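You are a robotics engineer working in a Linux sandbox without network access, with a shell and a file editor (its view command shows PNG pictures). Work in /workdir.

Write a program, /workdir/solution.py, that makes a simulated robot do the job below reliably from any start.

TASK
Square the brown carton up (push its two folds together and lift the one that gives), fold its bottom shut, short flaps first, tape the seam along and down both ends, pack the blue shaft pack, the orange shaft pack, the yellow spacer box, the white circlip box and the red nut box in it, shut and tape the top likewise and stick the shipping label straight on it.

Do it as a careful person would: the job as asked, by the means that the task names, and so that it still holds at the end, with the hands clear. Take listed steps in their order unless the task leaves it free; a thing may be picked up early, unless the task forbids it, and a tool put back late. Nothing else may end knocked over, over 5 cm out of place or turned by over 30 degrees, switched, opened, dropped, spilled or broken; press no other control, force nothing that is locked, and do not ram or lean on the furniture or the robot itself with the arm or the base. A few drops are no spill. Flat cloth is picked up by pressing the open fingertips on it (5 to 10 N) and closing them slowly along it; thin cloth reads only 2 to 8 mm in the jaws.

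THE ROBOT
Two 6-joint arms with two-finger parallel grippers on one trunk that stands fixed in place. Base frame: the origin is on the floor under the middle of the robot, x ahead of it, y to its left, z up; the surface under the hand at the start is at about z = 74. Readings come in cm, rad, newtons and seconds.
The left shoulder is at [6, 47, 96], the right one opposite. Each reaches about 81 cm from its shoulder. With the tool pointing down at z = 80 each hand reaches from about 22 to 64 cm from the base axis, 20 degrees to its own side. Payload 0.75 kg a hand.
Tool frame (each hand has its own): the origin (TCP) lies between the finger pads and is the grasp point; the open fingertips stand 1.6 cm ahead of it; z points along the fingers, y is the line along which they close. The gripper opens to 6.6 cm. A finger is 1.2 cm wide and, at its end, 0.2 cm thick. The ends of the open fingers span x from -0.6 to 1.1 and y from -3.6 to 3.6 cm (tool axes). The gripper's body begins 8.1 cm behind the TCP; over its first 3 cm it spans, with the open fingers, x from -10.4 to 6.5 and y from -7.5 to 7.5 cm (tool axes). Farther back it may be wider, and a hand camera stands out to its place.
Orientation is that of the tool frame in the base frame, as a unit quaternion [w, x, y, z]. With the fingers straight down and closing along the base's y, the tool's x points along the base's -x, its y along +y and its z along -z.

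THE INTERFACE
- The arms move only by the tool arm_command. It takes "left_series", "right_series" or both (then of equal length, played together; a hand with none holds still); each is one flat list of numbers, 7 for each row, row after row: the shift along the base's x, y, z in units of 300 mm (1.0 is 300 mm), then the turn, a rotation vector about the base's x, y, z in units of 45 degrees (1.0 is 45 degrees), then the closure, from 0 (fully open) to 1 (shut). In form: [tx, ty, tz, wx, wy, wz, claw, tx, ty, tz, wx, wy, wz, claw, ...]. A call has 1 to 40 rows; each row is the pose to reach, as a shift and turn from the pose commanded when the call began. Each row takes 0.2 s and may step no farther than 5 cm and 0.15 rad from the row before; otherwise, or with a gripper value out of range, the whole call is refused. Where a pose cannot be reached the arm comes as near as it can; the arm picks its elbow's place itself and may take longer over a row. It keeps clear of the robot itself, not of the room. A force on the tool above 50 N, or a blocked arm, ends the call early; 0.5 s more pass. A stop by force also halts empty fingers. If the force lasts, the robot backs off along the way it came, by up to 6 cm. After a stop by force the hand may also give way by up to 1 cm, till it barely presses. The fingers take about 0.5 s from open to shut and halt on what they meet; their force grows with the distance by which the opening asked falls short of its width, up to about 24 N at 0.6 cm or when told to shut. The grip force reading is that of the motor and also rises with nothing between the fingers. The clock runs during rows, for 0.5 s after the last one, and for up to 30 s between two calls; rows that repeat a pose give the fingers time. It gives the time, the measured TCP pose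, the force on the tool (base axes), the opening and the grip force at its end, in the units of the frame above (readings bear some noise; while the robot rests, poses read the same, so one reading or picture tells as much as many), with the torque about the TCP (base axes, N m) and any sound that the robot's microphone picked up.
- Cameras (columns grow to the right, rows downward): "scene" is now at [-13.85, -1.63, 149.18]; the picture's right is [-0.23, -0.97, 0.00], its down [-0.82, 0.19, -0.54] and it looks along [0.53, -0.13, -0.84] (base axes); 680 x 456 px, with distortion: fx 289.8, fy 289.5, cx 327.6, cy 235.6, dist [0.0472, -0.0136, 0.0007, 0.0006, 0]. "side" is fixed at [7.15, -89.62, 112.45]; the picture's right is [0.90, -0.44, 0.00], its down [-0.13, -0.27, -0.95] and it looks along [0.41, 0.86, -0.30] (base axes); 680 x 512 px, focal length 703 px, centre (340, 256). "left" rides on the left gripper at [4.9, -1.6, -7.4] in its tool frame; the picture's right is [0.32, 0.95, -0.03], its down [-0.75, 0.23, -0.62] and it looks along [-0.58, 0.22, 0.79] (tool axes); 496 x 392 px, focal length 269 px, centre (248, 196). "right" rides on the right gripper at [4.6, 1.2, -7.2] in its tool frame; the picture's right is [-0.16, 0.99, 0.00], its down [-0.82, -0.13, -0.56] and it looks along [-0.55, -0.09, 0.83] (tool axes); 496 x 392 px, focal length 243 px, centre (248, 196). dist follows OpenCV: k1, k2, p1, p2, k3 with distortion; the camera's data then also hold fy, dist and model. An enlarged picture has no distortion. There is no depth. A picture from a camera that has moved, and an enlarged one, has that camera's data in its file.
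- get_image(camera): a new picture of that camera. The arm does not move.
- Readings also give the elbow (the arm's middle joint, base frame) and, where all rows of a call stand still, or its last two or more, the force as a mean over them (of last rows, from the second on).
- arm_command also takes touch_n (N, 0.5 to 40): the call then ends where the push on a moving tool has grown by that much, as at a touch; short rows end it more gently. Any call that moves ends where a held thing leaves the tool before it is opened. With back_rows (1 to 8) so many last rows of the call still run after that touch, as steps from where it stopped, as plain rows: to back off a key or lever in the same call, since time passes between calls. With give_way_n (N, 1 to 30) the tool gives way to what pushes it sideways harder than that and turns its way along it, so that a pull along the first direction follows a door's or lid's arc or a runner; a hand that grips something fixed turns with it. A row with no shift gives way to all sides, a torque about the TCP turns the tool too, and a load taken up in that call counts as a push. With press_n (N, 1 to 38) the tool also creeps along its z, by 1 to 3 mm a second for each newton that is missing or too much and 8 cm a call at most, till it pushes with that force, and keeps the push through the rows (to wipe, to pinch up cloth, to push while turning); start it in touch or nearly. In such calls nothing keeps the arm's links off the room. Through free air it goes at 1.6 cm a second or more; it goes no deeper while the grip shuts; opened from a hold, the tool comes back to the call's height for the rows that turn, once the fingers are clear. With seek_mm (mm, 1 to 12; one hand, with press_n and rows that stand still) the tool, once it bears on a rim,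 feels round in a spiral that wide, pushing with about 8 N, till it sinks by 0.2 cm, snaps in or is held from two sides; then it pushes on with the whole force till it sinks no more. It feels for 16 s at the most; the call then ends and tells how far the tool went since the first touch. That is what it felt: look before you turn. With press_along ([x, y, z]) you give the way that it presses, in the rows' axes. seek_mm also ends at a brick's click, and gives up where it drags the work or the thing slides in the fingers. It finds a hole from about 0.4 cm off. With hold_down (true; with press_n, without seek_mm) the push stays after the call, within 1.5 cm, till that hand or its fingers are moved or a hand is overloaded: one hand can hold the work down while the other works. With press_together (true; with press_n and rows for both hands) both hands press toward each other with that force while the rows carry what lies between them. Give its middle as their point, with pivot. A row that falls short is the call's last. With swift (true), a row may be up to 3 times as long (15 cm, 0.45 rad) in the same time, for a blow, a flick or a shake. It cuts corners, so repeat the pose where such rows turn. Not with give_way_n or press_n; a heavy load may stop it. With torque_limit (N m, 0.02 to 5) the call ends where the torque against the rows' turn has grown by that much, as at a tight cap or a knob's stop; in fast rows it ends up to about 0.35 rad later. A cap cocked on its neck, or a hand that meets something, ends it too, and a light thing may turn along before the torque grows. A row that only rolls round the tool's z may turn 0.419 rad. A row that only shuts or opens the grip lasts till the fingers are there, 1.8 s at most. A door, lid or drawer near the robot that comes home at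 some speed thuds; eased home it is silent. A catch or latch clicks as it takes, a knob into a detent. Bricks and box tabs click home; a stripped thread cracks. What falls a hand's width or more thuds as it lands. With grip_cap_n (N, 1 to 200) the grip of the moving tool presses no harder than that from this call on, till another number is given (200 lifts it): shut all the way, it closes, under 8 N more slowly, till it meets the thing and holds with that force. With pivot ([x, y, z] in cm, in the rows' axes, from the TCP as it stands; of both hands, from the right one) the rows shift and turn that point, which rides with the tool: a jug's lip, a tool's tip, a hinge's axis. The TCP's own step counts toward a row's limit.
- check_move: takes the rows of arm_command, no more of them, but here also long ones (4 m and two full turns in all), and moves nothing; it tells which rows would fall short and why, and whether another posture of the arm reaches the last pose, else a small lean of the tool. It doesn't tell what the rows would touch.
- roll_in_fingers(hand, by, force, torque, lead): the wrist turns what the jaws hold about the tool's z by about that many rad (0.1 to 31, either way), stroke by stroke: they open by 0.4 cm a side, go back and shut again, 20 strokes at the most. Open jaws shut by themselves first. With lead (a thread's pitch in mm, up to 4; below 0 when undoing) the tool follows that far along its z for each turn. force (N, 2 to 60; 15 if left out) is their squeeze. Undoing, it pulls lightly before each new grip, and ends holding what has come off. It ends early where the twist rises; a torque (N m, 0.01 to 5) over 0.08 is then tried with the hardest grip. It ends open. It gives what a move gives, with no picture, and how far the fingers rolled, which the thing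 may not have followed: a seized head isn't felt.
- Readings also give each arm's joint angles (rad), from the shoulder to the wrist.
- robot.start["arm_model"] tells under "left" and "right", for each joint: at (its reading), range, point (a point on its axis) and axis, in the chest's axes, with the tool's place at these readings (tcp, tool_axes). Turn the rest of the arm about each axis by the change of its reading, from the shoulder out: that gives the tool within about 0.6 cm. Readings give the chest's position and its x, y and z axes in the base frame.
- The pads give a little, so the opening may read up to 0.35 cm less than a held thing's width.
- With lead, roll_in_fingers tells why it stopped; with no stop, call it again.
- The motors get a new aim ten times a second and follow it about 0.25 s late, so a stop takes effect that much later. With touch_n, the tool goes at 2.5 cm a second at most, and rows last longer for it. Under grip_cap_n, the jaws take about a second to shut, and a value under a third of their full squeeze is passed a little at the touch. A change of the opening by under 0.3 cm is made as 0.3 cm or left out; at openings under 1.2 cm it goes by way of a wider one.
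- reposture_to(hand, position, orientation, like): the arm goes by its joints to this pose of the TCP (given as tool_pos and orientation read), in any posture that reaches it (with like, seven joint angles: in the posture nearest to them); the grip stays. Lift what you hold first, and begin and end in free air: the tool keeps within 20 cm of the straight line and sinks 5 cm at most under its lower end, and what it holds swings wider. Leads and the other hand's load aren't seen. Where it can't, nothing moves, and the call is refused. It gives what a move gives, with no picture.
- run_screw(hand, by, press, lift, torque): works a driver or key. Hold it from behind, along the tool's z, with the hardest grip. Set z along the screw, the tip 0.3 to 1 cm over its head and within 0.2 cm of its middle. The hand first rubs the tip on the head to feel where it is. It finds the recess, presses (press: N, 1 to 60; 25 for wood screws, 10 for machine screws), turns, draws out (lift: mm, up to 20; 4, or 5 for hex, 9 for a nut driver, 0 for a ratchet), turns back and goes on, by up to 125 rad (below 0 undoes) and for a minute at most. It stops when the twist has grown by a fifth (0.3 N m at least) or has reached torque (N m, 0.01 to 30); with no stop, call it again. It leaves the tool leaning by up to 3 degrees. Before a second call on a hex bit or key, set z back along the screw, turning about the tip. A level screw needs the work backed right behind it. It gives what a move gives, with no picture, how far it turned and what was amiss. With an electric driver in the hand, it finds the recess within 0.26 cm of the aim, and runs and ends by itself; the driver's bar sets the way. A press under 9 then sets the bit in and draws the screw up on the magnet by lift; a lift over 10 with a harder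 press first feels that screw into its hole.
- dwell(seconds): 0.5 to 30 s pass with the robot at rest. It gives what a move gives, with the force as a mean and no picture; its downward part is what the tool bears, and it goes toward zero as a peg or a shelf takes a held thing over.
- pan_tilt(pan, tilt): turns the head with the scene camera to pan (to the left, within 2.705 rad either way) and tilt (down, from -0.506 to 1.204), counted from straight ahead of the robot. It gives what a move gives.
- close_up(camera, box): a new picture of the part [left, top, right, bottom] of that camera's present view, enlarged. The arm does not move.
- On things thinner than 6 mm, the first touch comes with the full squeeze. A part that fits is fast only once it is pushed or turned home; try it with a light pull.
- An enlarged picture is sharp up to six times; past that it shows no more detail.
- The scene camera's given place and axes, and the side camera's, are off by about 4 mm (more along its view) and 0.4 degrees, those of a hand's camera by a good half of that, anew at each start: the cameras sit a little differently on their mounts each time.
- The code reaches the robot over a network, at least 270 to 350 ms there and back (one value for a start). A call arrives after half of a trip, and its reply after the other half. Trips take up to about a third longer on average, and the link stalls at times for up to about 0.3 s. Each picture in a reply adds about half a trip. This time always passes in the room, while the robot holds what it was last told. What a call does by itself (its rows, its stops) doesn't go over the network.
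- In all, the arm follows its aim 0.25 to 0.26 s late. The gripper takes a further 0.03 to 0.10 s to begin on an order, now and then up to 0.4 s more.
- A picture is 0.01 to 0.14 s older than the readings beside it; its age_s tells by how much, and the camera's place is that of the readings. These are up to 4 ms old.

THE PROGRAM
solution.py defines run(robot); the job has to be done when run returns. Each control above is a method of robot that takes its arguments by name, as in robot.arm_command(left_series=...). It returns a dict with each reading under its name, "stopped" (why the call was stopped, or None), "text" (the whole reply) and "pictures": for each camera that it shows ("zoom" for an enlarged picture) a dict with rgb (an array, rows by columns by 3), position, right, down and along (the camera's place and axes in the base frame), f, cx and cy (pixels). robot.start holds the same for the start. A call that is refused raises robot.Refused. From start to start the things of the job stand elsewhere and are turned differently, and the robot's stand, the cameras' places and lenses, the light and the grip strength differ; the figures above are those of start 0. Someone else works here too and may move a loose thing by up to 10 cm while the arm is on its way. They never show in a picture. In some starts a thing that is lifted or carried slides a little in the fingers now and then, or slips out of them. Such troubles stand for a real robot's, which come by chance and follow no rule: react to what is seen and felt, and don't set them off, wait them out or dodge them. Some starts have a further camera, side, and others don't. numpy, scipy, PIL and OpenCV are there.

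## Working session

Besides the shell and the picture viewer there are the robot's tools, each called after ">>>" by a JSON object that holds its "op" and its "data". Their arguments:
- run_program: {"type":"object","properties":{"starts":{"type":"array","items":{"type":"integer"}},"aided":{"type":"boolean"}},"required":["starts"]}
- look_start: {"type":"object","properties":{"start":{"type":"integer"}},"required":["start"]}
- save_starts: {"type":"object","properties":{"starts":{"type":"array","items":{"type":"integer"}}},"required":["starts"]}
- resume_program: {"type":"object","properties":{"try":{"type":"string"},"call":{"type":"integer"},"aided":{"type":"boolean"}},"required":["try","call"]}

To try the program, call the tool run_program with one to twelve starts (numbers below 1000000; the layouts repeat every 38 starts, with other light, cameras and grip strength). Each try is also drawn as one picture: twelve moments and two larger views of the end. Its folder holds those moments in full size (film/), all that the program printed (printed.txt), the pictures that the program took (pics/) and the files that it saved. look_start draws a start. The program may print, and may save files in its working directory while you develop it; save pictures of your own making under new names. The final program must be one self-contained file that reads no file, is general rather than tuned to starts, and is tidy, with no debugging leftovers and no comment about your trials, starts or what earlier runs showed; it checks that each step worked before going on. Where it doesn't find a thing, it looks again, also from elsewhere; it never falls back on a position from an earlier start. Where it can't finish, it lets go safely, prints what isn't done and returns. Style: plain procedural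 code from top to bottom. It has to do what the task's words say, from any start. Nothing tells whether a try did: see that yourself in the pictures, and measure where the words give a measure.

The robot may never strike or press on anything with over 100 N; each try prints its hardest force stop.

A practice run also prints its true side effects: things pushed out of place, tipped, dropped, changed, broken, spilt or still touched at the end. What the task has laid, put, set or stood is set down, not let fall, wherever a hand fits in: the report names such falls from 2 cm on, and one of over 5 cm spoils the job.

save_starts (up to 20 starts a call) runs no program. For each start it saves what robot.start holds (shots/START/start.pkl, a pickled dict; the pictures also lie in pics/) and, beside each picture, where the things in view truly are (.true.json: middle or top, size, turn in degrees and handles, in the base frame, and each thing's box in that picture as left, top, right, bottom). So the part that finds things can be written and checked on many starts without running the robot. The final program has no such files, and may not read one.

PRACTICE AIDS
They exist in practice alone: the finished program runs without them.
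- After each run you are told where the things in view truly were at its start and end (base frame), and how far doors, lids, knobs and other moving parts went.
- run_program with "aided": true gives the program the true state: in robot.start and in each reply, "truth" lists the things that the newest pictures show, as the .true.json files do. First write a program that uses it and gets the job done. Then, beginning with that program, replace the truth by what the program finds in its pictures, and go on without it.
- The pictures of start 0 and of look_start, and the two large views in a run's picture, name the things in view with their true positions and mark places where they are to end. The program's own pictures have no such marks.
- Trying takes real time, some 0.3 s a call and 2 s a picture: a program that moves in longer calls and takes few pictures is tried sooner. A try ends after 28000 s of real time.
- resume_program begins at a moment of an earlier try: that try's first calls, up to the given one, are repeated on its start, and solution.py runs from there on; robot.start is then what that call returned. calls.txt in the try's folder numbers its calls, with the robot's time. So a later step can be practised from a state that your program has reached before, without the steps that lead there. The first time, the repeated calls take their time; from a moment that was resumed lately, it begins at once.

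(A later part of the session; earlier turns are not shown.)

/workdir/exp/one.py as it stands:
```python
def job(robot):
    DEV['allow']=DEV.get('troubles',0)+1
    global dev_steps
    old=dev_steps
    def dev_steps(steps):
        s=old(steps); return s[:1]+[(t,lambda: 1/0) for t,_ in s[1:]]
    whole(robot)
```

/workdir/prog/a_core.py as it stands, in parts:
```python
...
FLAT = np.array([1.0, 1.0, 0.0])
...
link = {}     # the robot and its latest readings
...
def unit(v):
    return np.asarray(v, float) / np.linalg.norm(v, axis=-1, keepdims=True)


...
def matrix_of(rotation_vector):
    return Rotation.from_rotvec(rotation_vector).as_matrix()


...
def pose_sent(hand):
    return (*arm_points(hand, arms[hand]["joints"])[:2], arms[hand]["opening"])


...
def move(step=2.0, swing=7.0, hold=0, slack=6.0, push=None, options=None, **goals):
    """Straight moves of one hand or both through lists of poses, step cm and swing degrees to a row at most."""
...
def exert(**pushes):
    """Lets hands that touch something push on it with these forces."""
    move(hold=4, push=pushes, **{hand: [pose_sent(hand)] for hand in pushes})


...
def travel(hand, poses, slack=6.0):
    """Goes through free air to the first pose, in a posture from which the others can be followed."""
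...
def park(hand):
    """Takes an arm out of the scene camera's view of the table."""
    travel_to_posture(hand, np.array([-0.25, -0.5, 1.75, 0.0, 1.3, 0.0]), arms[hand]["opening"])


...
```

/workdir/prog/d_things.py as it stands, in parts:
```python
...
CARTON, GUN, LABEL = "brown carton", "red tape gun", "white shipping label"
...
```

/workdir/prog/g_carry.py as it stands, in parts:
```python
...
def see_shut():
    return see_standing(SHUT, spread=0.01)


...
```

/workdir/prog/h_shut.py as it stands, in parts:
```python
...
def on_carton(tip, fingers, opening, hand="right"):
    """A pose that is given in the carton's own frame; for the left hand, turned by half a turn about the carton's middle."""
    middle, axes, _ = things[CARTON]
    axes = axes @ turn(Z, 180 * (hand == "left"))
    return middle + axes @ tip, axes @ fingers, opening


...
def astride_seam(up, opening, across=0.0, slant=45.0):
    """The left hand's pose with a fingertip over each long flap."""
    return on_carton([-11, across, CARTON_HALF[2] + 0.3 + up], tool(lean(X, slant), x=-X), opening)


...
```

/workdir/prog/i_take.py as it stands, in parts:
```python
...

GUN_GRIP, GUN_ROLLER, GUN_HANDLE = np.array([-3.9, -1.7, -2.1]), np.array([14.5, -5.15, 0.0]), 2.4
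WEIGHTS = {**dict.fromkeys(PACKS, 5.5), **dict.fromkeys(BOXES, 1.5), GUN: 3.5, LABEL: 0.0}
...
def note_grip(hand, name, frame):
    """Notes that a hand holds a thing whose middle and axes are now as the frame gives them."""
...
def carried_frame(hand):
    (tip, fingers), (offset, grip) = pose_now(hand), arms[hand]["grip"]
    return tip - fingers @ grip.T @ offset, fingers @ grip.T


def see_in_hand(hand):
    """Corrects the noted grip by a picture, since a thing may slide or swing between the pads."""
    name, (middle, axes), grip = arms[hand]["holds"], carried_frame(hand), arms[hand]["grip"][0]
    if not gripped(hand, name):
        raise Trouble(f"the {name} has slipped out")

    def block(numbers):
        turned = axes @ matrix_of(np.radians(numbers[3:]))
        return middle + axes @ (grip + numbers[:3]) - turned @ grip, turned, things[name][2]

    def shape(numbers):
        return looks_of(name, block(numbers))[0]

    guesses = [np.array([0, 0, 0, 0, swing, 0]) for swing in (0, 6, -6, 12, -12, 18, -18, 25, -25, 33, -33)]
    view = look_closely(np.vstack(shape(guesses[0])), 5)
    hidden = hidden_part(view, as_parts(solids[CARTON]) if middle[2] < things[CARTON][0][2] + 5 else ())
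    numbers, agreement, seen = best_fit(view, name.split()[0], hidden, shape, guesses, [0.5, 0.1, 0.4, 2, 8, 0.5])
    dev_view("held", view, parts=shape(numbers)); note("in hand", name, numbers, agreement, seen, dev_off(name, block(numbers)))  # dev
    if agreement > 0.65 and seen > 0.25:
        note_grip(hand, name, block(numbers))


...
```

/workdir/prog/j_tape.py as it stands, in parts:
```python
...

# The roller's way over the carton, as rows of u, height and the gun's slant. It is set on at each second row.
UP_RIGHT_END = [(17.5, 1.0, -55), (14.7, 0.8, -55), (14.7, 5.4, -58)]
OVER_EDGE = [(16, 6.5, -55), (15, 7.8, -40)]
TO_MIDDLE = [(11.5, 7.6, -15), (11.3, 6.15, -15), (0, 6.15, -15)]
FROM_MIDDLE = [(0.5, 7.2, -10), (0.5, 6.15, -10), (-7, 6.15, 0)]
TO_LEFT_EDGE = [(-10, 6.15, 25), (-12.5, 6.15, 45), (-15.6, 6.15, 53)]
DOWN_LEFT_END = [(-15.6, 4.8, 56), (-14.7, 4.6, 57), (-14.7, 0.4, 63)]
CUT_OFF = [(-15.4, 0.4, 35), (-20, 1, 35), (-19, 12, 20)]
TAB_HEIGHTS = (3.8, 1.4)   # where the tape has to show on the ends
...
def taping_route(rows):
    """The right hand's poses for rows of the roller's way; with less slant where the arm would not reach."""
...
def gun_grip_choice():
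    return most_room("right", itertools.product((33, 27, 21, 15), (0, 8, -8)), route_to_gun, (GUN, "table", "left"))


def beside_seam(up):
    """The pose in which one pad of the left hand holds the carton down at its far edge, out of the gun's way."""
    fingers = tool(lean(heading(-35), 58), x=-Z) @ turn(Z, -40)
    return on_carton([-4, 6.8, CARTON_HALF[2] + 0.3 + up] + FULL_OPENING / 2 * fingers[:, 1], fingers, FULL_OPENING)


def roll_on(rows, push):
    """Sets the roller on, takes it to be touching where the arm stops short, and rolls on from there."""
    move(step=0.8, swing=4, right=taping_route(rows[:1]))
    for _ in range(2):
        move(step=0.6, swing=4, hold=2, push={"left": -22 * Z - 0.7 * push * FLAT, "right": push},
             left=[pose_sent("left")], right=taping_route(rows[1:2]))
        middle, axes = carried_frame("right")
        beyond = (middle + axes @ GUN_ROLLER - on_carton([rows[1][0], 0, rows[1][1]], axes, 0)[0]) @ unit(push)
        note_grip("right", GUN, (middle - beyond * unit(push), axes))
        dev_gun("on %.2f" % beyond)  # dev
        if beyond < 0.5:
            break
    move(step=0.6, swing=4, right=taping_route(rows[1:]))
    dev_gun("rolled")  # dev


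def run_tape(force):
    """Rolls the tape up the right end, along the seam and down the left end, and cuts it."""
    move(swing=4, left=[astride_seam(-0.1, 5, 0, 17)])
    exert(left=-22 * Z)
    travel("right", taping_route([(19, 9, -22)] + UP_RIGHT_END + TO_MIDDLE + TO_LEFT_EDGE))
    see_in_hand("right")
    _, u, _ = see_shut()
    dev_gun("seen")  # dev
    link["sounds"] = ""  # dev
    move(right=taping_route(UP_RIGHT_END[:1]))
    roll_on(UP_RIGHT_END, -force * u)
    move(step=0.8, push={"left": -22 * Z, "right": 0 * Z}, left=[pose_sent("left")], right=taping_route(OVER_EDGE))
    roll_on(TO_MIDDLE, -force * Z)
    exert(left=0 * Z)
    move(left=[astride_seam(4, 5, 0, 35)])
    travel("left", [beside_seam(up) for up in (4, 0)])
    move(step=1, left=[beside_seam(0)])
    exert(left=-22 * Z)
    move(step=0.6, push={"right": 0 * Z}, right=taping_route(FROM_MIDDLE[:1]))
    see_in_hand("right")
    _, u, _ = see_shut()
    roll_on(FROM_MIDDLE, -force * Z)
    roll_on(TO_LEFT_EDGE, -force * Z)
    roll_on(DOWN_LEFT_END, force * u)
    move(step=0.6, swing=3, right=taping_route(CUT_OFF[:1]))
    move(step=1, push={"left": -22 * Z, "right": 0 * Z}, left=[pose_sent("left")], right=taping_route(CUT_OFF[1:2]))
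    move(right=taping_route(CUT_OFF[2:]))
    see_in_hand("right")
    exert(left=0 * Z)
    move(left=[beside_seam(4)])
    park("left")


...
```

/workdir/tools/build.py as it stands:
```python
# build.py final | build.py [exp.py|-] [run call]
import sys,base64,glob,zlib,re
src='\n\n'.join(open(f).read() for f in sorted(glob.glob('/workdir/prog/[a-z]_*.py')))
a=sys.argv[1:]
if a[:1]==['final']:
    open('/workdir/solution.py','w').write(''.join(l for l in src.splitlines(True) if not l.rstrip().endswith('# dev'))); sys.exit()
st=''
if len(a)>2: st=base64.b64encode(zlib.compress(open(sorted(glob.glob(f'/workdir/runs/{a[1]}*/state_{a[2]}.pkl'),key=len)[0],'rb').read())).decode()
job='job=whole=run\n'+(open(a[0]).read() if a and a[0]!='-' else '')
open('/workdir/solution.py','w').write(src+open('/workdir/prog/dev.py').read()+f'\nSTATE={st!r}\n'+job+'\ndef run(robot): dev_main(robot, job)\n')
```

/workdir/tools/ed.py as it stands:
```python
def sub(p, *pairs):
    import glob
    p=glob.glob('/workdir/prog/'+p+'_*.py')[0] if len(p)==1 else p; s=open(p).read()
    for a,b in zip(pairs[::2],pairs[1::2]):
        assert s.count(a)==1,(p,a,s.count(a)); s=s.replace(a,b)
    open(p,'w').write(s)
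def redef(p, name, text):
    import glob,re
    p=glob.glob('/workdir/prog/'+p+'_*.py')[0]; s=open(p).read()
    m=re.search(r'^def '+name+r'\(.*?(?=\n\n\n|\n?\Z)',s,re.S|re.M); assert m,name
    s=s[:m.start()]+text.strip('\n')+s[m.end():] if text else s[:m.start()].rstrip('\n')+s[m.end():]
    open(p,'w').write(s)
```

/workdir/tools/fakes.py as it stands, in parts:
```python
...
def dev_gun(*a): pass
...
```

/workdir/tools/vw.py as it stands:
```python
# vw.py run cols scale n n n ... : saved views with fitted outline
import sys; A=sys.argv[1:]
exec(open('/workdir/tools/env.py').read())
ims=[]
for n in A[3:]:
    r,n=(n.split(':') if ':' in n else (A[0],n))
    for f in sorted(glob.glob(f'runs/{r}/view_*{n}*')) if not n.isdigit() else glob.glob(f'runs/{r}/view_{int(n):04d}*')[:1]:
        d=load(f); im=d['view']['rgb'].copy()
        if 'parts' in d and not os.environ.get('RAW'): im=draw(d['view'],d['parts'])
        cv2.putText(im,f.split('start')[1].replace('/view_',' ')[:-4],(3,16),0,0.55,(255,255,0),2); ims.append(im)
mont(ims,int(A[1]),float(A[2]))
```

View /workdir/v/a.png

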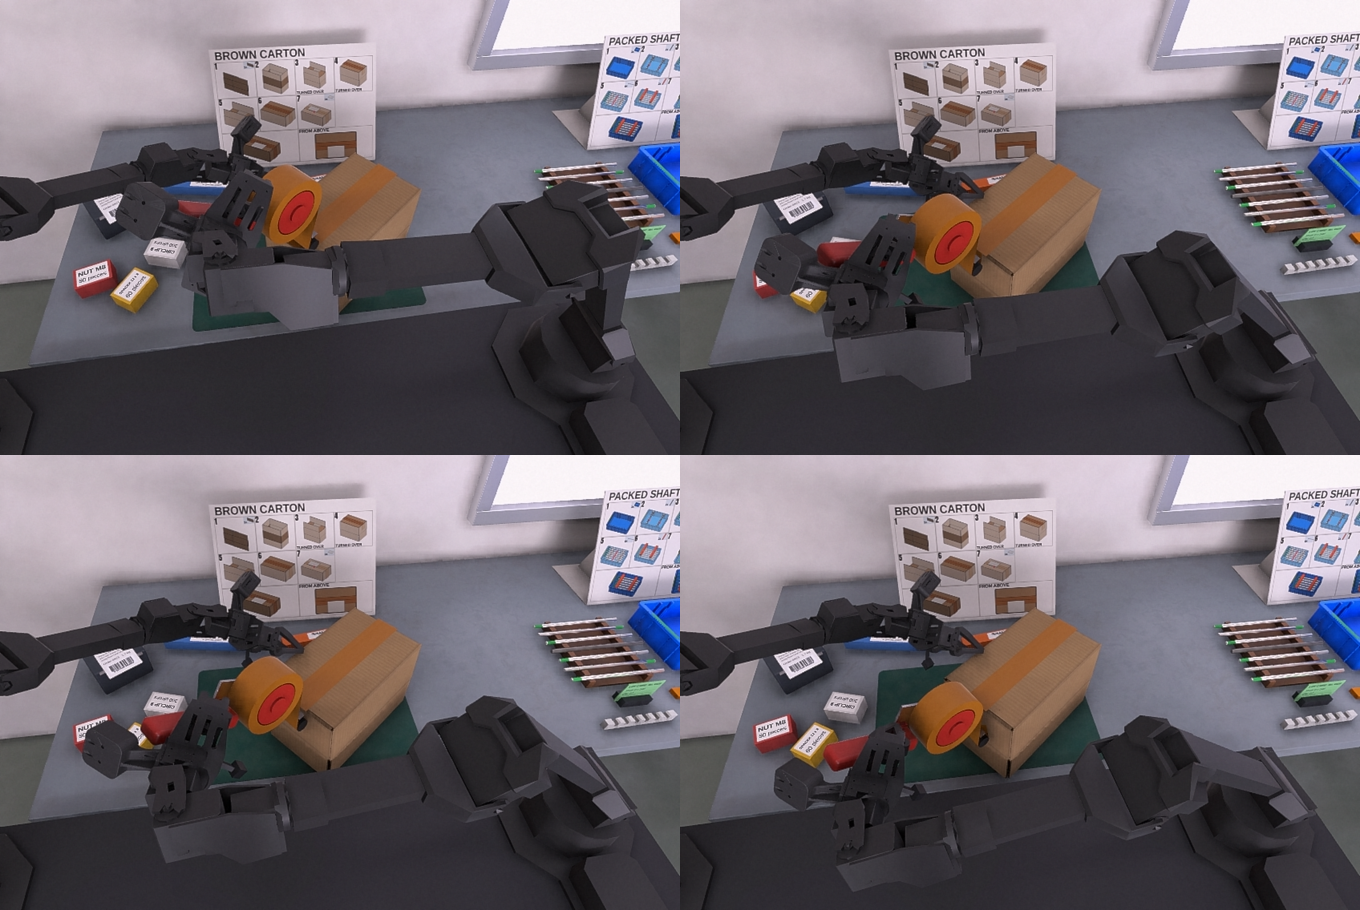

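```bash
cd /workdir && for r in 086_start0 088_start23 088_start12 083_start2; do echo $r; grep -E " on |rolled t|seen t|heard" runs/${r}*/log.txt | head -12 | cut -c1-110; done
```

```text
086_start0
217 CKPT standing it on its top t 477.00 cpu 2.82
284 seen true [18.05  3.96  8.44] model [18.07  3.54  8.94] sent [18.08  3.63  9.38] w 2.2 carton [0.28 0.   0
288 on 0.31 true [14.97  0.28 -1.69] model [14.7   0.01 -0.65] sent [15.01  0.   -0.6 ] w 2.2 carton [0.28 0. 
289 ! (heard: rip, rip)
290 rolled true [13.61  0.56  6.21] model [12.91  0.34  7.39] sent [14.7 -0.   7. ] w 2.2 carton [0.35 0.08 0.
293 on -0.57 true [11.59 -0.01  6.3 ] model [12.07  0.36  6.15] sent [13.01 -0.01  5.58] w 2.2 carton [0.35 0.
294 ! (heard: rip, rip, rip)
295 rolled true [-0.2  -0.47  6.24] model [ 0.31 -0.18  6.08] sent [0.   0.   6.15] w 2.2 carton [0.35 0.08 0.
303 ! (heard: rip, rip)
304 ! (heard: rip, rip)
305 on 0.48 true [-11.86  -0.84   6.3 ] model [-12.57  -0.04   6.15] sent [-12.5   -0.     6.63] w 2.2 carton 
307 rolled true [-16.27  -0.99   3.9 ] model [-16.35  -0.3    4.41] sent [-15.6    0.     6.15] w 2.2 carton [
088_start23
223 CKPT standing it on its top t 509.20 cpu 67.35
295 seen true [18.78  1.36  8.03] model [18.44  1.26  8.82] sent [18.53  1.34  9.31] w 2.18 carton [ 0.32 -0.1
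299 on 0.36 true [14.83  0.03 -0.6 ] model [14.7  0.   0.4] sent [15.06 -0.    0.4 ] w 2.18 carton [ 0.4  -0.1
300 ! (heard: rip, rip)
301 rolled true [13.52  0.34  6.29] model [12.97  0.21  7.49] sent [14.7  0.   7. ] w 2.21 carton [ 0.18 -0.13
304 on -0.59 true [11.66 -0.04  6.22] model [12.02  0.26  6.15] sent [13.01 -0.    5.56] w 2.18 carton [ 0.25 
305 ! (heard: rip, rip, rip)
306 rolled true [-0.19 -0.44  6.24] model [ 0.38 -0.12  6.2 ] sent [0.   0.   6.15] w 2.18 carton [ 0.25 -0.19
314 ! (heard: rip, rip, rip)
315 ! (heard: rip, rip)
316 on 0.63 true [-11.21  -1.22   6.31] model [-12.5   -0.2    6.15] sent [-12.5   -0.     6.78] w 2.21 carton
318 on -0.01 true [-11.18  -1.11   6.31] model [-12.45  -0.09   6.15] sent [-12.5   -0.     6.14] w 2.21 carto
088_start12
222 CKPT standing it on its top t 458.90 cpu 50.52
289 seen true [18.94  4.35  8.42] model [18.69  3.77  9.03] sent [18.69  4.09  9.36] w 2.2 carton [-0.05 -0.26
293 on 0.58 true [14.9   0.08 -0.62] model [14.7  -0.    0.38] sent [15.28  0.    0.41] w 2.2 carton [-0.05 -0
295 on 0.49 true [14.87  0.35 -0.73] model [14.7   0.05  0.51] sent [15.19  0.    0.41] w 2.24 carton [-0.05 -
296 ! (heard: rip)
297 rolled true [12.74  0.6   6.6 ] model [13.1   0.45  7.67] sent [14.7  0.   7. ] w 2.2 carton [-0.05 -0.26 
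299 ! (heard: rip)
300 on -0.49 true [10.69  0.09  6.21] model [12.34  0.2   6.15] sent [13.01 -0.    5.66] w 2.2 carton [-0.05 -
301 ! (heard: rip, rip, rip)
302 rolled true [-1.78 -0.2   6.21] model [ 0.16 -0.17  6.02] sent [0.   0.   6.15] w 2.24 carton [-0.05 -0.26
310 ! (heard: rip, rip)
311 ! (heard: rip)
083_start2
555 seen true [18.73  4.71  8.44] model [18.71  4.13  8.75] sent [18.66  4.17  8.99] w 2.19 carton [ 0.4  16.4
558 ! (heard: rip)
559 on 0.32 true [15.14  0.34 -1.5 ] model [14.7  -0.07 -0.68] sent [15.02  0.   -0.6 ] w 2.2 carton [ 0.4  16
560 ! (heard: rip, snap, rip, rip)
561 rolled true [14.07  0.82  6.46] model [13.08  0.22  7.31] sent [14.7  0.   7. ] w 2.2 carton [ 0.4  16.43 
563 ! (heard: rip)
564 on -0.20 true [11.81  0.19  6.07] model [12.28  0.25  6.15] sent [13.   -0.    5.95] w 2.2 carton [ 0.4  1
565 ! (heard: rip, rip, rip)
566 rolled true [-0.43 -0.18  6.15] model [ 0.2  -0.22  6.13] sent [-0.   -0.    6.15] w 2.19 carton [ 0.4  16
574 ! (heard: rip, rip, rip)
575 ! (heard: rip)
576 on 0.70 true [-11.39  -0.84   6.19] model [-12.67  -0.18   6.15] sent [-12.5   -0.     6.85] w 2.2 carton 
```

```bash
cd /workdir && cat > /tmp/e.py <<'EOF'
exec(open('/workdir/tools/ed.py').read())
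sub('j','''# The roller's way over the carton, as rows of u, height and the gun's slant. It is set on at each second row.
UP_RIGHT_END = [(17.5, 1.0, -55), (14.7, 0.8, -55), (14.7, 5.4, -58)]
OVER_EDGE = [(16, 6.5, -55), (15, 7.8, -40)]
TO_MIDDLE = [(11.5, 7.6, -15), (11.3, 6.15, -15), (0, 6.15, -15)]''','''# The roller's way over the carton, as rows of u, height and the gun's slant.
UP_RIGHT_END = [(17.5, 0.8, -55), (14.7, 0.5, -55), (14.7, 3, -57), (14.7, 5.4, -58)]
OVER_EDGE = [(16, 6.5, -55), (15, 7.8, -40), (12.2, 7.5, -15)]
TO_MIDDLE = [(12.2, 7.5, -15), (12, 6.15, -15), (0, 6.15, -15)]''',
'''TO_LEFT_EDGE = [(-10, 6.15, 25), (-12.5, 6.15, 45), (-15.6, 6.15, 53)]
DOWN_LEFT_END = [(-15.6, 4.8, 56), (-14.7, 4.6, 57), (-14.7, 0.4, 63)]
CUT_OFF = [(-15.4, 0.4, 35), (-20, 1, 35), (-19, 12, 20)]''','''TO_LEFT_EDGE = [(-9, 6.15, 8), (-11, 6.15, 15), (-13.3, 6.15, 22)]
ROUND_EDGE = [(-14.5, 7, 30), (-16, 6.3, 45), (-15.8, 4.6, 56)]
DOWN_LEFT_END = [(-15.8, 4.6, 56), (-14.7, 4.4, 57), (-14.7, 2.2, 60), (-14.7, 0, 63)]
CUT_OFF = [(-15.4, 0, 35), (-20, 1, 35), (-19, 12, 20)]''')
redef('j','roll_on','''def roll_on(rows, push):
    """Rolls through the rows, and presses from the second on.

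    Where the arm goes farther than the carton lets the roller, the gun has tilted in the jaws; the arm then follows up.
    """
    move(step=0.8, swing=4, right=taping_route(rows[:1]))
    for row in rows[1:-1]:
        for _ in range(3):
            move(step=0.6, swing=4, hold=2, push={"left": -22 * Z - 0.7 * push * FLAT, "right": push},
                 left=[pose_sent("left")], right=taping_route([row]))
            middle, axes = carried_frame("right")
            roller, give = middle + axes @ GUN_ROLLER, push + 10 * (push @ axes[:, 1]) * axes[:, 1]
            beyond = (roller - on_carton([row[0], 0, row[1]], axes, 0)[0]) @ unit(push)
            back = -beyond * give / (give @ unit(push))
            axes = matrix_of(np.cross(axes[:, 0], back) / (GUN_ROLLER - GUN_GRIP)[0]) @ axes
            note_grip("right", GUN, (roller + back - axes @ GUN_ROLLER, axes))
            dev_gun("on %.2f" % beyond)  # dev
            if beyond < 0.35:
                break
    move(step=0.6, swing=4, right=taping_route(rows[-2:]))
    dev_gun("rolled")  # dev


def lift_roller(rows):
    """Eases the roller off the carton and looks how the gun sits in the jaws by now."""
    move(step=0.7, swing=5, push={"left": -22 * Z, "right": 0 * Z}, left=[pose_sent("left")], right=taping_route(rows))
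    see_in_hand("right")
    dev_gun("seen")  # dev
''')
redef('j','run_tape','''def run_tape(force):
    """Rolls the tape up the right end, along the seam and down the left end, and cuts it."""
    move(swing=4, left=[astride_seam(-0.1, 5, 0, 17)])
    exert(left=-22 * Z)
    travel("right", taping_route([(19, 9, -22)] + UP_RIGHT_END + TO_MIDDLE + ROUND_EDGE))
    see_in_hand("right")
    link["sounds"] = ""  # dev
    lift_roller(UP_RIGHT_END[:1])
    roll_on(UP_RIGHT_END, -force * see_shut()[1])
    lift_roller(OVER_EDGE)
    roll_on(TO_MIDDLE, -force * Z)
    exert(left=0 * Z)
    move(left=[astride_seam(4, 5, 0, 35)])
    travel("left", [beside_seam(up) for up in (4, 0)])
    move(step=1, left=[beside_seam(0)])
    exert(left=-22 * Z)
    lift_roller(FROM_MIDDLE[:1])
    _, u, _ = see_shut()
    roll_on(FROM_MIDDLE, -force * Z)
    lift_roller(ROUND_EDGE)
    roll_on(DOWN_LEFT_END, force * u)
    move(step=0.6, swing=3, right=taping_route(CUT_OFF[:1]))
    lift_roller(CUT_OFF[1:2])
    move(right=taping_route(CUT_OFF[2:]))
    exert(left=0 * Z)
    move(left=[beside_seam(4)])
    park("left")
''')
sub('j','''FROM_MIDDLE = [(0.5, 7.2, -10), (0.5, 6.15, -10), (-7, 6.15, 0)]
TO_LEFT_EDGE = [(-9, 6.15, 8), (-11, 6.15, 15), (-13.3, 6.15, 22)]
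''','''FROM_MIDDLE = [(0.5, 7.2, -10), (0.5, 6.15, -10), (-8, 6.15, 0), (-13.3, 6.15, 15)]
''')
sub('i','[0.5, 0.1, 0.4, 2, 8, 0.5])','[0.5, 0.1, 0.4, 2, 8, 4 if name == GUN else 0.5])')
EOF
python3 /tmp/e.py; python3 tools/build.py exp/one.py 088_start12 246; cat prog/c_outline.py
```

```text
# ------------------------------------------------------------------ outlines in pictures

# Hue range and the ranges of saturation to try, both of log(red / green) and log(green / blue).
COLOURS = {"brown": (25, 80, [(0.17, 1.2), (0.2, 0.68)]), "blue": (190, 260, [(0.25, 2), (0.38, 2)]),
           "orange": (22, 60, [(0.45, 2), (0.62, 2)]), "yellow": (62, 100, [(0.4, 2), (0.62, 2)]),
           "red": (-25, 27, [(0.3, 2), (0.45, 2)]), "green": (130, 202, [(0.16, 2), (0.24, 2)])}


def colour_logs(view, blur=0.8):
    """Logarithms of the colours, with the camera's colour cast taken out."""
    logs = np.log(cv2.GaussianBlur(view["rgb"].astype(np.float32), (0, 0), blur) + 8)
    if view["camera"] not in world["casts"]:
        pale = logs[(np.ptp(logs, axis=2) < 0.3) & (logs.max(2) < 5.5)]
        pale = pale[pale.mean(1) > np.percentile(pale.mean(1), 95) - 0.8]
        world["casts"][view["camera"]] = np.median(pale - pale.mean(1, keepdims=True), 0)
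    return logs - world["casts"][view["camera"]]


def colour_masks(view, colour):
    """Several masks, from generous to strict, of what has this colour."""
    logs = colour_logs(view)
    warm, yellow = logs[..., 0] - logs[..., 1], logs[..., 1] - logs[..., 2]
    hue, saturation, light = (np.degrees(np.arctan2(yellow, warm)) + 60) % 360 - 60, np.hypot(warm, yellow), logs.mean(2)
    if colour == "white":
        brightest = np.percentile(light, 99.7)
        masks = [(saturation < 0.25) & (light > brightest - less) for less in (0.62, 0.5, 0.4, 0.31, 0.23, 0.16, 0.1)]
    else:
        low, high, ranges = COLOURS[colour]
        masks = [(hue > low) & (hue < high) & (saturation > least) & (saturation < most) for least, most in ranges]
    if colour == "orange" and masks[1].any():   # in bright light it is as pale as the carton, but redder
        masks.append(masks[0] & (logs[..., 0] > np.percentile(logs[masks[1], 0], 70) - 0.12))
    return [cv2.medianBlur(mask.astype(np.uint8), 3) for mask in masks]


def pixels_per_cm(view, point):
    return view["focal"][0] / project(view, np.asarray(point))[1]


def point_at(view, pixel, height):
    """Where the line of sight through a pixel of an undistorted picture comes to this height."""
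    place, axes = camera_pose(view)
    ray = axes @ np.append((pixel - view["centre"]) / view["focal"], 1)
    return place + ray * (height - place[2]) / min(ray[2], -1e-3)


def silhouette(view, parts):
    """Mask of a shape that is given as a list of convex parts, each by its corners."""
    mask = np.zeros(view["rgb"].shape[:2], np.uint8)
    for part in parts:
        cv2.fillConvexPoly(mask, cv2.convexHull(np.int32(16 * project(view, part)[0].clip(-9999, 9999))), 1, shift=4)
    return mask


def hidden_part(view, screens=()):
    """Mask of the picture's rim and of what the robot and the given convex parts may cover."""
    platform = [np.array([[x, y, 83.5] for x in (8, 18) for y in (-62, 62)])] * (view["camera"] == "scene")
    hidden = cv2.dilate(silhouette(view, [*screens, *platform]), np.ones((9, 9), np.uint8))
    cv2.rectangle(hidden, (0, 0), hidden.shape[::-1], 1, 6)
    for hand in HANDS:
        middles, radii = arm_balls(hand, view["joints"][hand][None], view["openings"][hand], loaded=False)
        upper_arm = np.linspace(shoulder(hand), arm_points(hand, view["joints"][hand])[3], 6)
        pixels, depths = project(view, np.vstack([middles[0], upper_arm]))
        for pixel, depth, radius in zip(pixels, depths, 1.15 * np.r_[radii, [5] * 6] + 0.4):
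            if depth > 1.3 * radius:
                cv2.circle(hidden, np.int32(pixel).tolist(), int(radius * view["focal"][0] / depth), 1, -1)
    return hidden > 0


def outline_gaps(view, pose, parts, pixels):
    """How many pixels outside a shape's outline each of the pixels lies."""
    gaps = []
    for part in parts:
        corners = project(view, part, pose)[0]
        corners = corners[cv2.convexHull(corners.astype(np.float32), returnPoints=False)[:, 0]]
        normals = unit((np.roll(corners, -1, 0) - corners) @ [[0, -1], [1, 0]] + 1e-12)
        gaps.append((pixels @ normals.T - (corners * normals).sum(1)).max(1))
    return np.min(gaps, 0)


def edge_pixels(mask, hidden):
    """The visible pixels on a mask's outer edges, and their outward directions."""
    contours = cv2.findContours(mask, cv2.RETR_EXTERNAL, cv2.CHAIN_APPROX_NONE)[0]
    contours = [contour for contour in contours if len(contour) > 20]
    filled = cv2.GaussianBlur(cv2.drawContours(np.zeros(mask.shape, np.float32), contours, -1, 1, -1), (0, 0), 1.5)
    pixels = np.vstack([np.zeros((0, 2), int)] + [contour[:, 0] for contour in contours])
    columns, rows = pixels[~hidden[pixels[:, 1], pixels[:, 0]]].T
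    outward = unit(1e-9 - np.stack(np.gradient(filled)[::-1], -1)[rows, columns])
    return np.column_stack([columns, rows]) + outward / 2, outward


def fit_outline(view, edges, hidden, shape, guesses, spread, tolerance=0.17):
    """Fits shape(numbers) to edges, from the best of the guesses on, which hold to about spread.

    Gives the numbers, the share of the shape's visible outline that the edges confirm, and that share of its whole outline.
    """
    pose, middle = camera_pose(view), np.vstack(shape(guesses[0])).mean(0)
    scale = pixels_per_cm(view, middle)
    pixels, outward = (part[::max(1, int(0.2 * scale))] for part in edges)

    def matching(numbers, reach):
        gaps, beyond = outline_gaps(view, pose, shape(numbers), np.vstack([pixels, pixels + outward])).reshape(2, -1)
        return pixels[(np.abs(gaps) < reach * scale + 1) & (beyond - gaps > 0.8)]

    def misfit(steps, near, reach):
        gaps = outline_gaps(view, pose, shape(guess + steps * spread), near) / (0.3 * reach * scale)
        return np.r_[np.sign(gaps) * np.sqrt(np.log1p(gaps ** 2)), steps]

    guess = np.array(max(guesses, key=lambda numbers: len(matching(numbers, 1.5))), float)
    steps = np.zeros(len(guess))
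    for reach in (3.0, 1.0, 0.4):
        steps = least_squares(misfit, steps, args=(matching(guess + steps * spread, reach), reach), max_nfev=12, ftol=1e-3).x
    numbers = guess + steps * spread
    own = silhouette(view, shape(numbers))
    whole, visible = (edge_pixels(own, part)[0] for part in (np.zeros_like(hidden), hidden))
    confirmed = (cKDTree(edges[0]).query(visible)[0] < tolerance * scale + 1).sum()
    return numbers, confirmed / (len(visible) + 1), confirmed / (len(whole) + 1)


def best_fit(view, colour, hidden, shape, guesses, spread, tolerance=0.17):
    """The best fit of a shape to any of a colour's masks."""
    return max((fit_outline(view, edge_pixels(mask, hidden), hidden, shape, guesses, np.array(spread), tolerance)
                for mask in colour_masks(view, colour)), key=lambda fit: fit[1] * fit[2])
```

>>> {"op": "resume_program", "data": {"try": "088_start12", "call": 246, "aided": true}}

```text
start 12: the program ran to its end; ended at 763 s after 117 calls; force stops 0; side effects: none; picture: runs/091_start12/film.png
truly, at the start (base frame, cm): brown carton middle [41.9, -8.7, 74.7], turned -103.0 degrees; blue shaft pack middle [56.8, -33.9, 75.7], turned 77.0 degrees; brown carton inside top [37.5, -7.7, 82.9], turned -103.0 degrees; orange shaft pack middle [61.0, -3.9, 75.7], turned 74.0 degrees; yellow spacer box middle [48.1, 18.1, 76.2], turned -107.0 degrees; white circlip box middle [31.9, 14.9, 76.2], turned -102.0 degrees; red nut box middle [39.8, 29.0, 76.2], turned -145.0 degrees; shipping label middle [58.9, 21.2, 81.9], turned -103.0 degrees; brown carton back wall middle [38.2, -24.3, 75.7], turned to 178.0 degrees (shut 90.0, open 0.0); brown carton back bottom flap middle [29.3, -22.2, 75.7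], turned to 0.0 degrees (shut 90.0, open 0.0); brown carton back top flap middle [47.1, -26.4, 75.7], turned to 0.0 degrees (shut 90.0, open 0.0); brown carton front bottom flap middle [33.0, -6.6, 74.7], turned to 0.0 degrees (shut 90.0, open 0.0); brown carton left wall middle [43.1, -3.4, 75.4], turned to 2.0 degrees (shut 90.0, open 0.0); brown carton front top flap middle [50.8, -10.8, 74.7], turned to 0.0 degrees (shut 90.0, open 0.0); brown carton left bottom flap middle [34.6, -1.4, 75.4], turned to 0.0 degrees (shut 90.0, open 0.0); brown carton left top flap middle [51.7, -5.4, 75.4], turned to 0.0 degrees (shut 90.0, open 0.0)
truly, at the end (base frame, cm): brown carton middle [30.8, -20.5, 87.7], turned -50.0 degrees; blue shaft pack middle [56.8, -33.9, 75.7], turned 77.0 degrees; brown carton inside top [37.0, -15.2, 92.2], turned -50.0 degrees; orange shaft pack middle [61.0, -3.9, 75.7], turned 74.0 degrees; yellow spacer box middle [43.8, 20.3, 76.2], turned 1.0 degrees; white circlip box middle [48.2, 33.2, 76.2], turned 121.0 degrees; red nut box middle [39.8, 29.0, 76.2], turned -145.0 degrees; shipping label middle [58.9, 21.2, 81.9], turned -103.0 degrees; red tape gun middle [35.9, -50.6, 77.2], turned -57.0 degrees; brown carton right bottom flap middle [43.3, -22.6, 92.4], turned to 90.0 degrees (shut 90.0, open 0.0); brown carton right wall middle [45.9, -25.7, 87.7], turned to 89.3 degrees (shut 90.0, open 0.0); brown carton front bottom flap middle [33.9, -17.8, 92.8], turned to 90.2 degrees (shut 90.0, open 0.0)
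truly, parts that move: brown carton back wall turns from 90 (shut) to 0 (open) degrees: 178 at the start, 45 to 178 on the way, 90.7 at the end; brown carton back bottom flap turns from 90 (shut) to 0 (open) degrees: 0 at the start, -0.3 to 90.3 on the way, 90.2 at the end; brown carton back top flap turns from 90 (shut) to 0 (open) degrees: 0 at the start, -1 to 3.6 on the way, 0.1 at the end; brown carton front bottom flap turns from 90 (shut) to 0 (open) degrees: 0 at the start, -0.1 to 90.3 on the way, 90.2 at the end; brown carton left wall turns from 90 (shut) to 0 (open) degrees: 2 at the start, 2 to 135 on the way, 89.3 at the end; brown carton front top flap turns from 90 (shut) to 0 (open) degrees: 0 at the start, 0 to 2.6 on the way, 1.4 at the end; brown carton left bottom flap turns from 90 (shut) to 0 (open) degrees: 0 at the start, -14.3 to 104.2 on the way, 90 at the end; brown carton left top flap turns from 90 (shut) to 0 (open) degrees: 0 at the start, 0 to 0 on the way, 0 at the end
```

```bash
cd /workdir && grep -E " on |rolled t|seen|in hand|tape \[|TROUB|CRASH|!" runs/091_*/log.txt | sed 's/ carton .*\]//' | cut -c1-150
```

```text
261 ! (stopped in row 10 (right hand): the held thing left the tool; the commanded pose is now the measured one)
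290 in hand red tape gun [-0.06 -0.1   0.13  0.87 14.9   0.46] 0.93 0.66 (off [ 0.09 -0.24  0.21])
292 in hand red tape gun [ 0.14  0.01  0.03 -0.5  -0.76 -1.75] 0.95 0.60 (off [ 0.23 -0.25  0.21])
293 seen true [17.7  -0.12  0.33] model [17.27 -0.35  0.79] sent [17.21 -0.31  1.24] w 2.2 0 
297 on 0.50 true [14.74  0.06 -0.34] model [14.7  -0.15 -0.29] sent [15.2  -0.   -0.05] w 2.2 0 
299 on 0.28 true [14.71  0.06 -0.63] model [14.7  -0.01 -0.35] sent [14.98 -0.    0.2 ] w 2.2 0 
300 ! (heard: rip)
301 on 0.23 true [14.85  0.03  1.27] model [14.7  -0.13  2.21] sent [14.93 -0.    2.74] w 2.27 1 
303 rolled true [14.79 -0.11  3.83] model [14.51 -0.22  5.07] sent [14.7  0.   5.4] w 2.31 1 
305 in hand red tape gun [ 0.58 -0.03  0.1  -2.71 -0.03 -0.68] 0.93 0.65 (off [ 0.13 -0.28  0.19])
306 seen true [12.16 -0.35  6.94] model [11.95 -0.47  6.83] sent [11.93 -0.28  7.02] w 2.2 1 
309 on 0.36 true [11.69 -0.31  6.27] model [11.65 -0.23  6.15] sent [11.47 -0.    6.51] w 2.2 1 
310 ! (heard: rip)
311 on 0.18 true [11.63 -0.4   6.27] model [11.8  -0.2   6.15] sent [11.74 -0.    6.33] w 2.2 2 
312 ! (heard: rip, rip, rip)
313 rolled true [-0.18 -0.31  6.27] model [ 0.4  -0.22  5.9 ] sent [0.   0.   6.15] w 2.2 5 
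315 ! (heard: rip)
320 in hand red tape gun [ 0.15  0.11 -0.12  1.95  0.13 -0.8 ] 0.92 0.59 (off [ 0.25 -0.07  0.01])
321 seen true [0.31 0.13 7.19] model [0.21 0.14 6.95] sent [0.26 0.29 7.13] w 2.2 6 
324 ! (heard: rip)
325 on 0.06 true [ 0.67 -0.11  6.24] model [ 0.56 -0.1   6.15] sent [0.42 0.   6.21] w 2.2 7 
326 ! (heard: rip, rip, rip)
327 on 0.03 true [-7.4   0.07  6.2 ] model [-7.59  0.04  6.15] sent [-8.    0.    6.18] w 2.2 10 
328 ! (heard: rip, rip)
329 rolled true [-12.23  -0.01   6.19] model [-12.76   0.16   6.07] sent [-13.3    0.     6.15] w 2.17 12 
331 in hand red tape gun [ 0.17 -0.07  0.05  0.59  0.32  0.18] 0.99 0.48 (off [ 0.09 -0.15 -0.02])
332 seen true [-15.6   -0.26   4.39] model [-15.77  -0.13   4.14] sent [-15.68   0.09   4.45] w 2.17 12 
335 on 0.37 true [-14.78  -0.39   4.18] model [-14.7    0.     3.96] sent [-15.08   0.     4.  ] w 2.2 12 
337 on 0.84 true [-14.72  -0.5    3.73] model [-14.7   -0.     3.48] sent [-15.56  -0.     3.53] w 2.31 12 
338 ! (heard: rip)
339 on 0.25 true [-15.    -1.91   4.08] model [-14.7   -0.06   3.83] sent [-14.95  -0.     4.15] w 2.34 13 
340 ! (heard: rip)
341 on 0.25 true [-15.18  -2.8    1.71] model [-14.7   -0.38   1.53] sent [-14.95  -0.     1.93] w 2.38 14 
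343 rolled true [-15.19  -2.83   0.12] model [-14.54  -0.09  -0.06] sent [-14.7  -0.   -0. ] w 2.38 14 
344 ! (heard: snap)
346 in hand red tape gun [-0.17 -0.09  0.28  5.16 -3.99  1.41] 0.97 0.30 (off [ 0.12 -0.23  0.03])
347 seen true [-19.62  -1.63   1.32] model [-19.94  -1.41   1.02] sent [-20.06  -1.3    1.3 ] w 2.27 14 snap
360 tape [1.89 1.88 1.89 1.95 1.95 1.98 1.97 1.99 2.04 2.22 1.65]
363 tape [1.93 1.93]
363 CRASH ZeroDivisionError division by zero (job:2450 run:2338 <lambda>:2449)
```

```bash
cd /workdir && cat > /tmp/e.py <<'EOF'
exec(open('/workdir/tools/ed.py').read())
sub('j','itertools.product((33, 27, 21, 15), (0, 8, -8))','itertools.product((38, 33, 27, 21, 15), (0, 8, -8))')
sub('i','np.array([-3.9, -1.7, -2.1])','np.array([-3.5, -1.7, -2.45])')
EOF
python3 /tmp/e.py; python3 tools/build.py exp/one.py 088_start12 246; RAW=1 python3 tools/vw.py 091_start12 2 1 292 331 346 320
```

```text
(no output)
```

View /workdir/v/a.png

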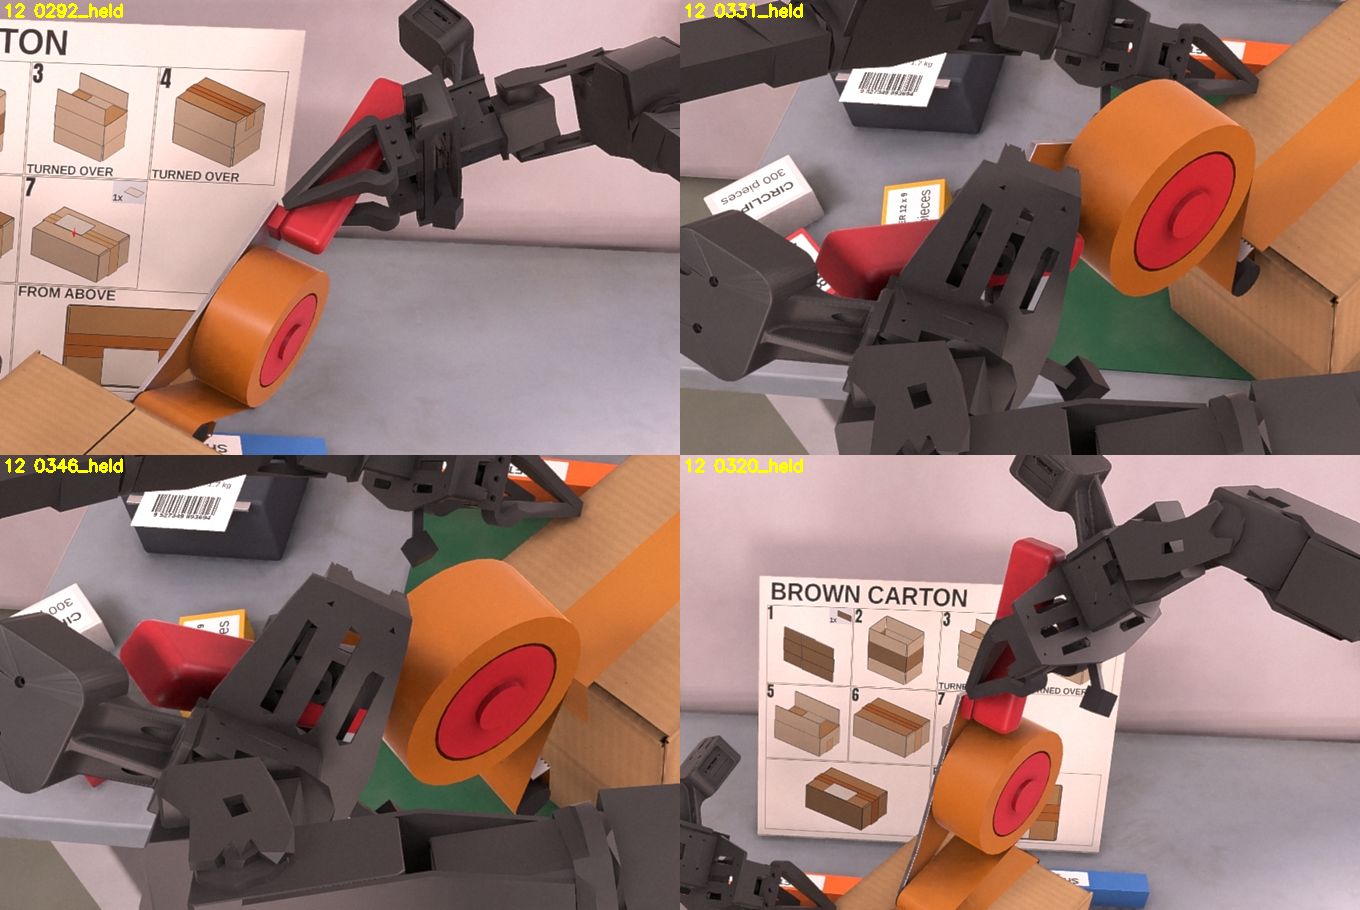

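```bash
cd /workdir && sed -i 's/np.array(\[-3.5, -1.7, -2.45\])/np.array([-4.0, -1.7, -2.4])/' prog/i_take.py; python3 tools/build.py exp/one.py 088_start12 246
```

```text
(no output)
```

>>> {"op": "resume_program", "data": {"try": "088_start12", "call": 246, "aided": true}}

```text
start 12: the program ran to its end; ended at 1119 s after 309 calls; force stops 0; side effects: none; picture: runs/092_start12/film.png
truly, at the start (base frame, cm): brown carton middle [41.9, -8.7, 74.7], turned -103.0 degrees; blue shaft pack middle [56.8, -33.9, 75.7], turned 77.0 degrees; brown carton inside top [37.5, -7.7, 82.9], turned -103.0 degrees; orange shaft pack middle [61.0, -3.9, 75.7], turned 74.0 degrees; yellow spacer box middle [48.1, 18.1, 76.2], turned -107.0 degrees; white circlip box middle [31.9, 14.9, 76.2], turned -102.0 degrees; red nut box middle [39.8, 29.0, 76.2], turned -145.0 degrees; shipping label middle [58.9, 21.2, 81.9], turned -103.0 degrees; brown carton back wall middle [38.2, -24.3, 75.7], turned to 178.0 degrees (shut 90.0, open 0.0); brown carton back bottom flap middle [29.3, -22.2, 75.7], turned to 0.0 degrees (shut 90.0, open 0.0); brown carton back top flap middle [47.1, -26.4, 75.7], turned to 0.0 degrees (shut 90.0, open 0.0); brown carton front bottom flap middle [33.0, -6.6, 74.7], turned to 0.0 degrees (shut 90.0, open 0.0); brown carton left wall middle [43.1, -3.4, 75.4], turned to 2.0 degrees (shut 90.0, open 0.0); brown carton front top flap middle [50.8, -10.8, 74.7], turned to 0.0 degrees (shut 90.0, open 0.0); brown carton left bottom flap middle [34.6, -1.4, 75.4], turned to 0.0 degrees (shut 90.0, open 0.0); brown carton left top flap middle [51.7, -5.4, 75.4], turned to 0.0 degrees (shut 90.0, open 0.0)
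truly, at the end (base frame, cm): brown carton middle [31.0, -20.3, 87.7], turned -50.0 degrees; blue shaft pack middle [56.8, -33.9, 75.7], turned 77.0 degrees; brown carton inside top [37.2, -15.0, 92.2], turned -50.0 degrees; orange shaft pack middle [61.0, -3.9, 75.7], turned 74.0 degrees; yellow spacer box middle [43.8, 20.3, 76.2], turned 1.0 degrees; white circlip box middle [48.2, 33.2, 76.2], turned 121.0 degrees; red nut box middle [39.8, 29.0, 76.2], turned -145.0 degrees; shipping label middle [58.9, 21.2, 81.9], turned -103.0 degrees; red tape gun middle [36.1, -52.3, 77.2], turned -59.0 degrees; brown carton right bottom flap middle [43.5, -22.4, 92.4], turned to 90.0 degrees (shut 90.0, open 0.0); brown carton right wall middle [46.1, -25.5, 87.7], turned to 89.8 degrees (shut 90.0, open 0.0); brown carton front bottom flap middle [34.1, -17.7, 92.8], turned to 90.1 degrees (shut 90.0, open 0.0)
truly, parts that move: brown carton back wall turns from 90 (shut) to 0 (open) degrees: 178 at the start, 90.1 to 178 on the way, 90.2 at the end; brown carton back bottom flap turns from 90 (shut) to 0 (open) degrees: 0 at the start, 0 to 90.3 on the way, 90.3 at the end; brown carton back top flap turns from 90 (shut) to 0 (open) degrees: 0 at the start, -2.1 to 2.4 on the way, 1.6 at the end; brown carton front bottom flap turns from 90 (shut) to 0 (open) degrees: 0 at the start, 0 to 90.3 on the way, 90.1 at the end; brown carton left wall turns from 90 (shut) to 0 (open) degrees: 2 at the start, 2 to 89.9 on the way, 89.8 at the end; brown carton front top flap turns from 90 (shut) to 0 (open) degrees: 0 at the start, -0.4 to 1.7 on the way, -0.4 at the end; brown carton left bottom flap turns from 90 (shut) to 0 (open) degrees: 0 at the start, -1 to 105.5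 on the way, 90 at the end; brown carton left top flap turns from 90 (shut) to 0 (open) degrees: 0 at the start, 0 to 0 on the way, 0 at the end
Trouble in shutting and taping its bottom: the tape does not lie all along the seam and down both ends.
```

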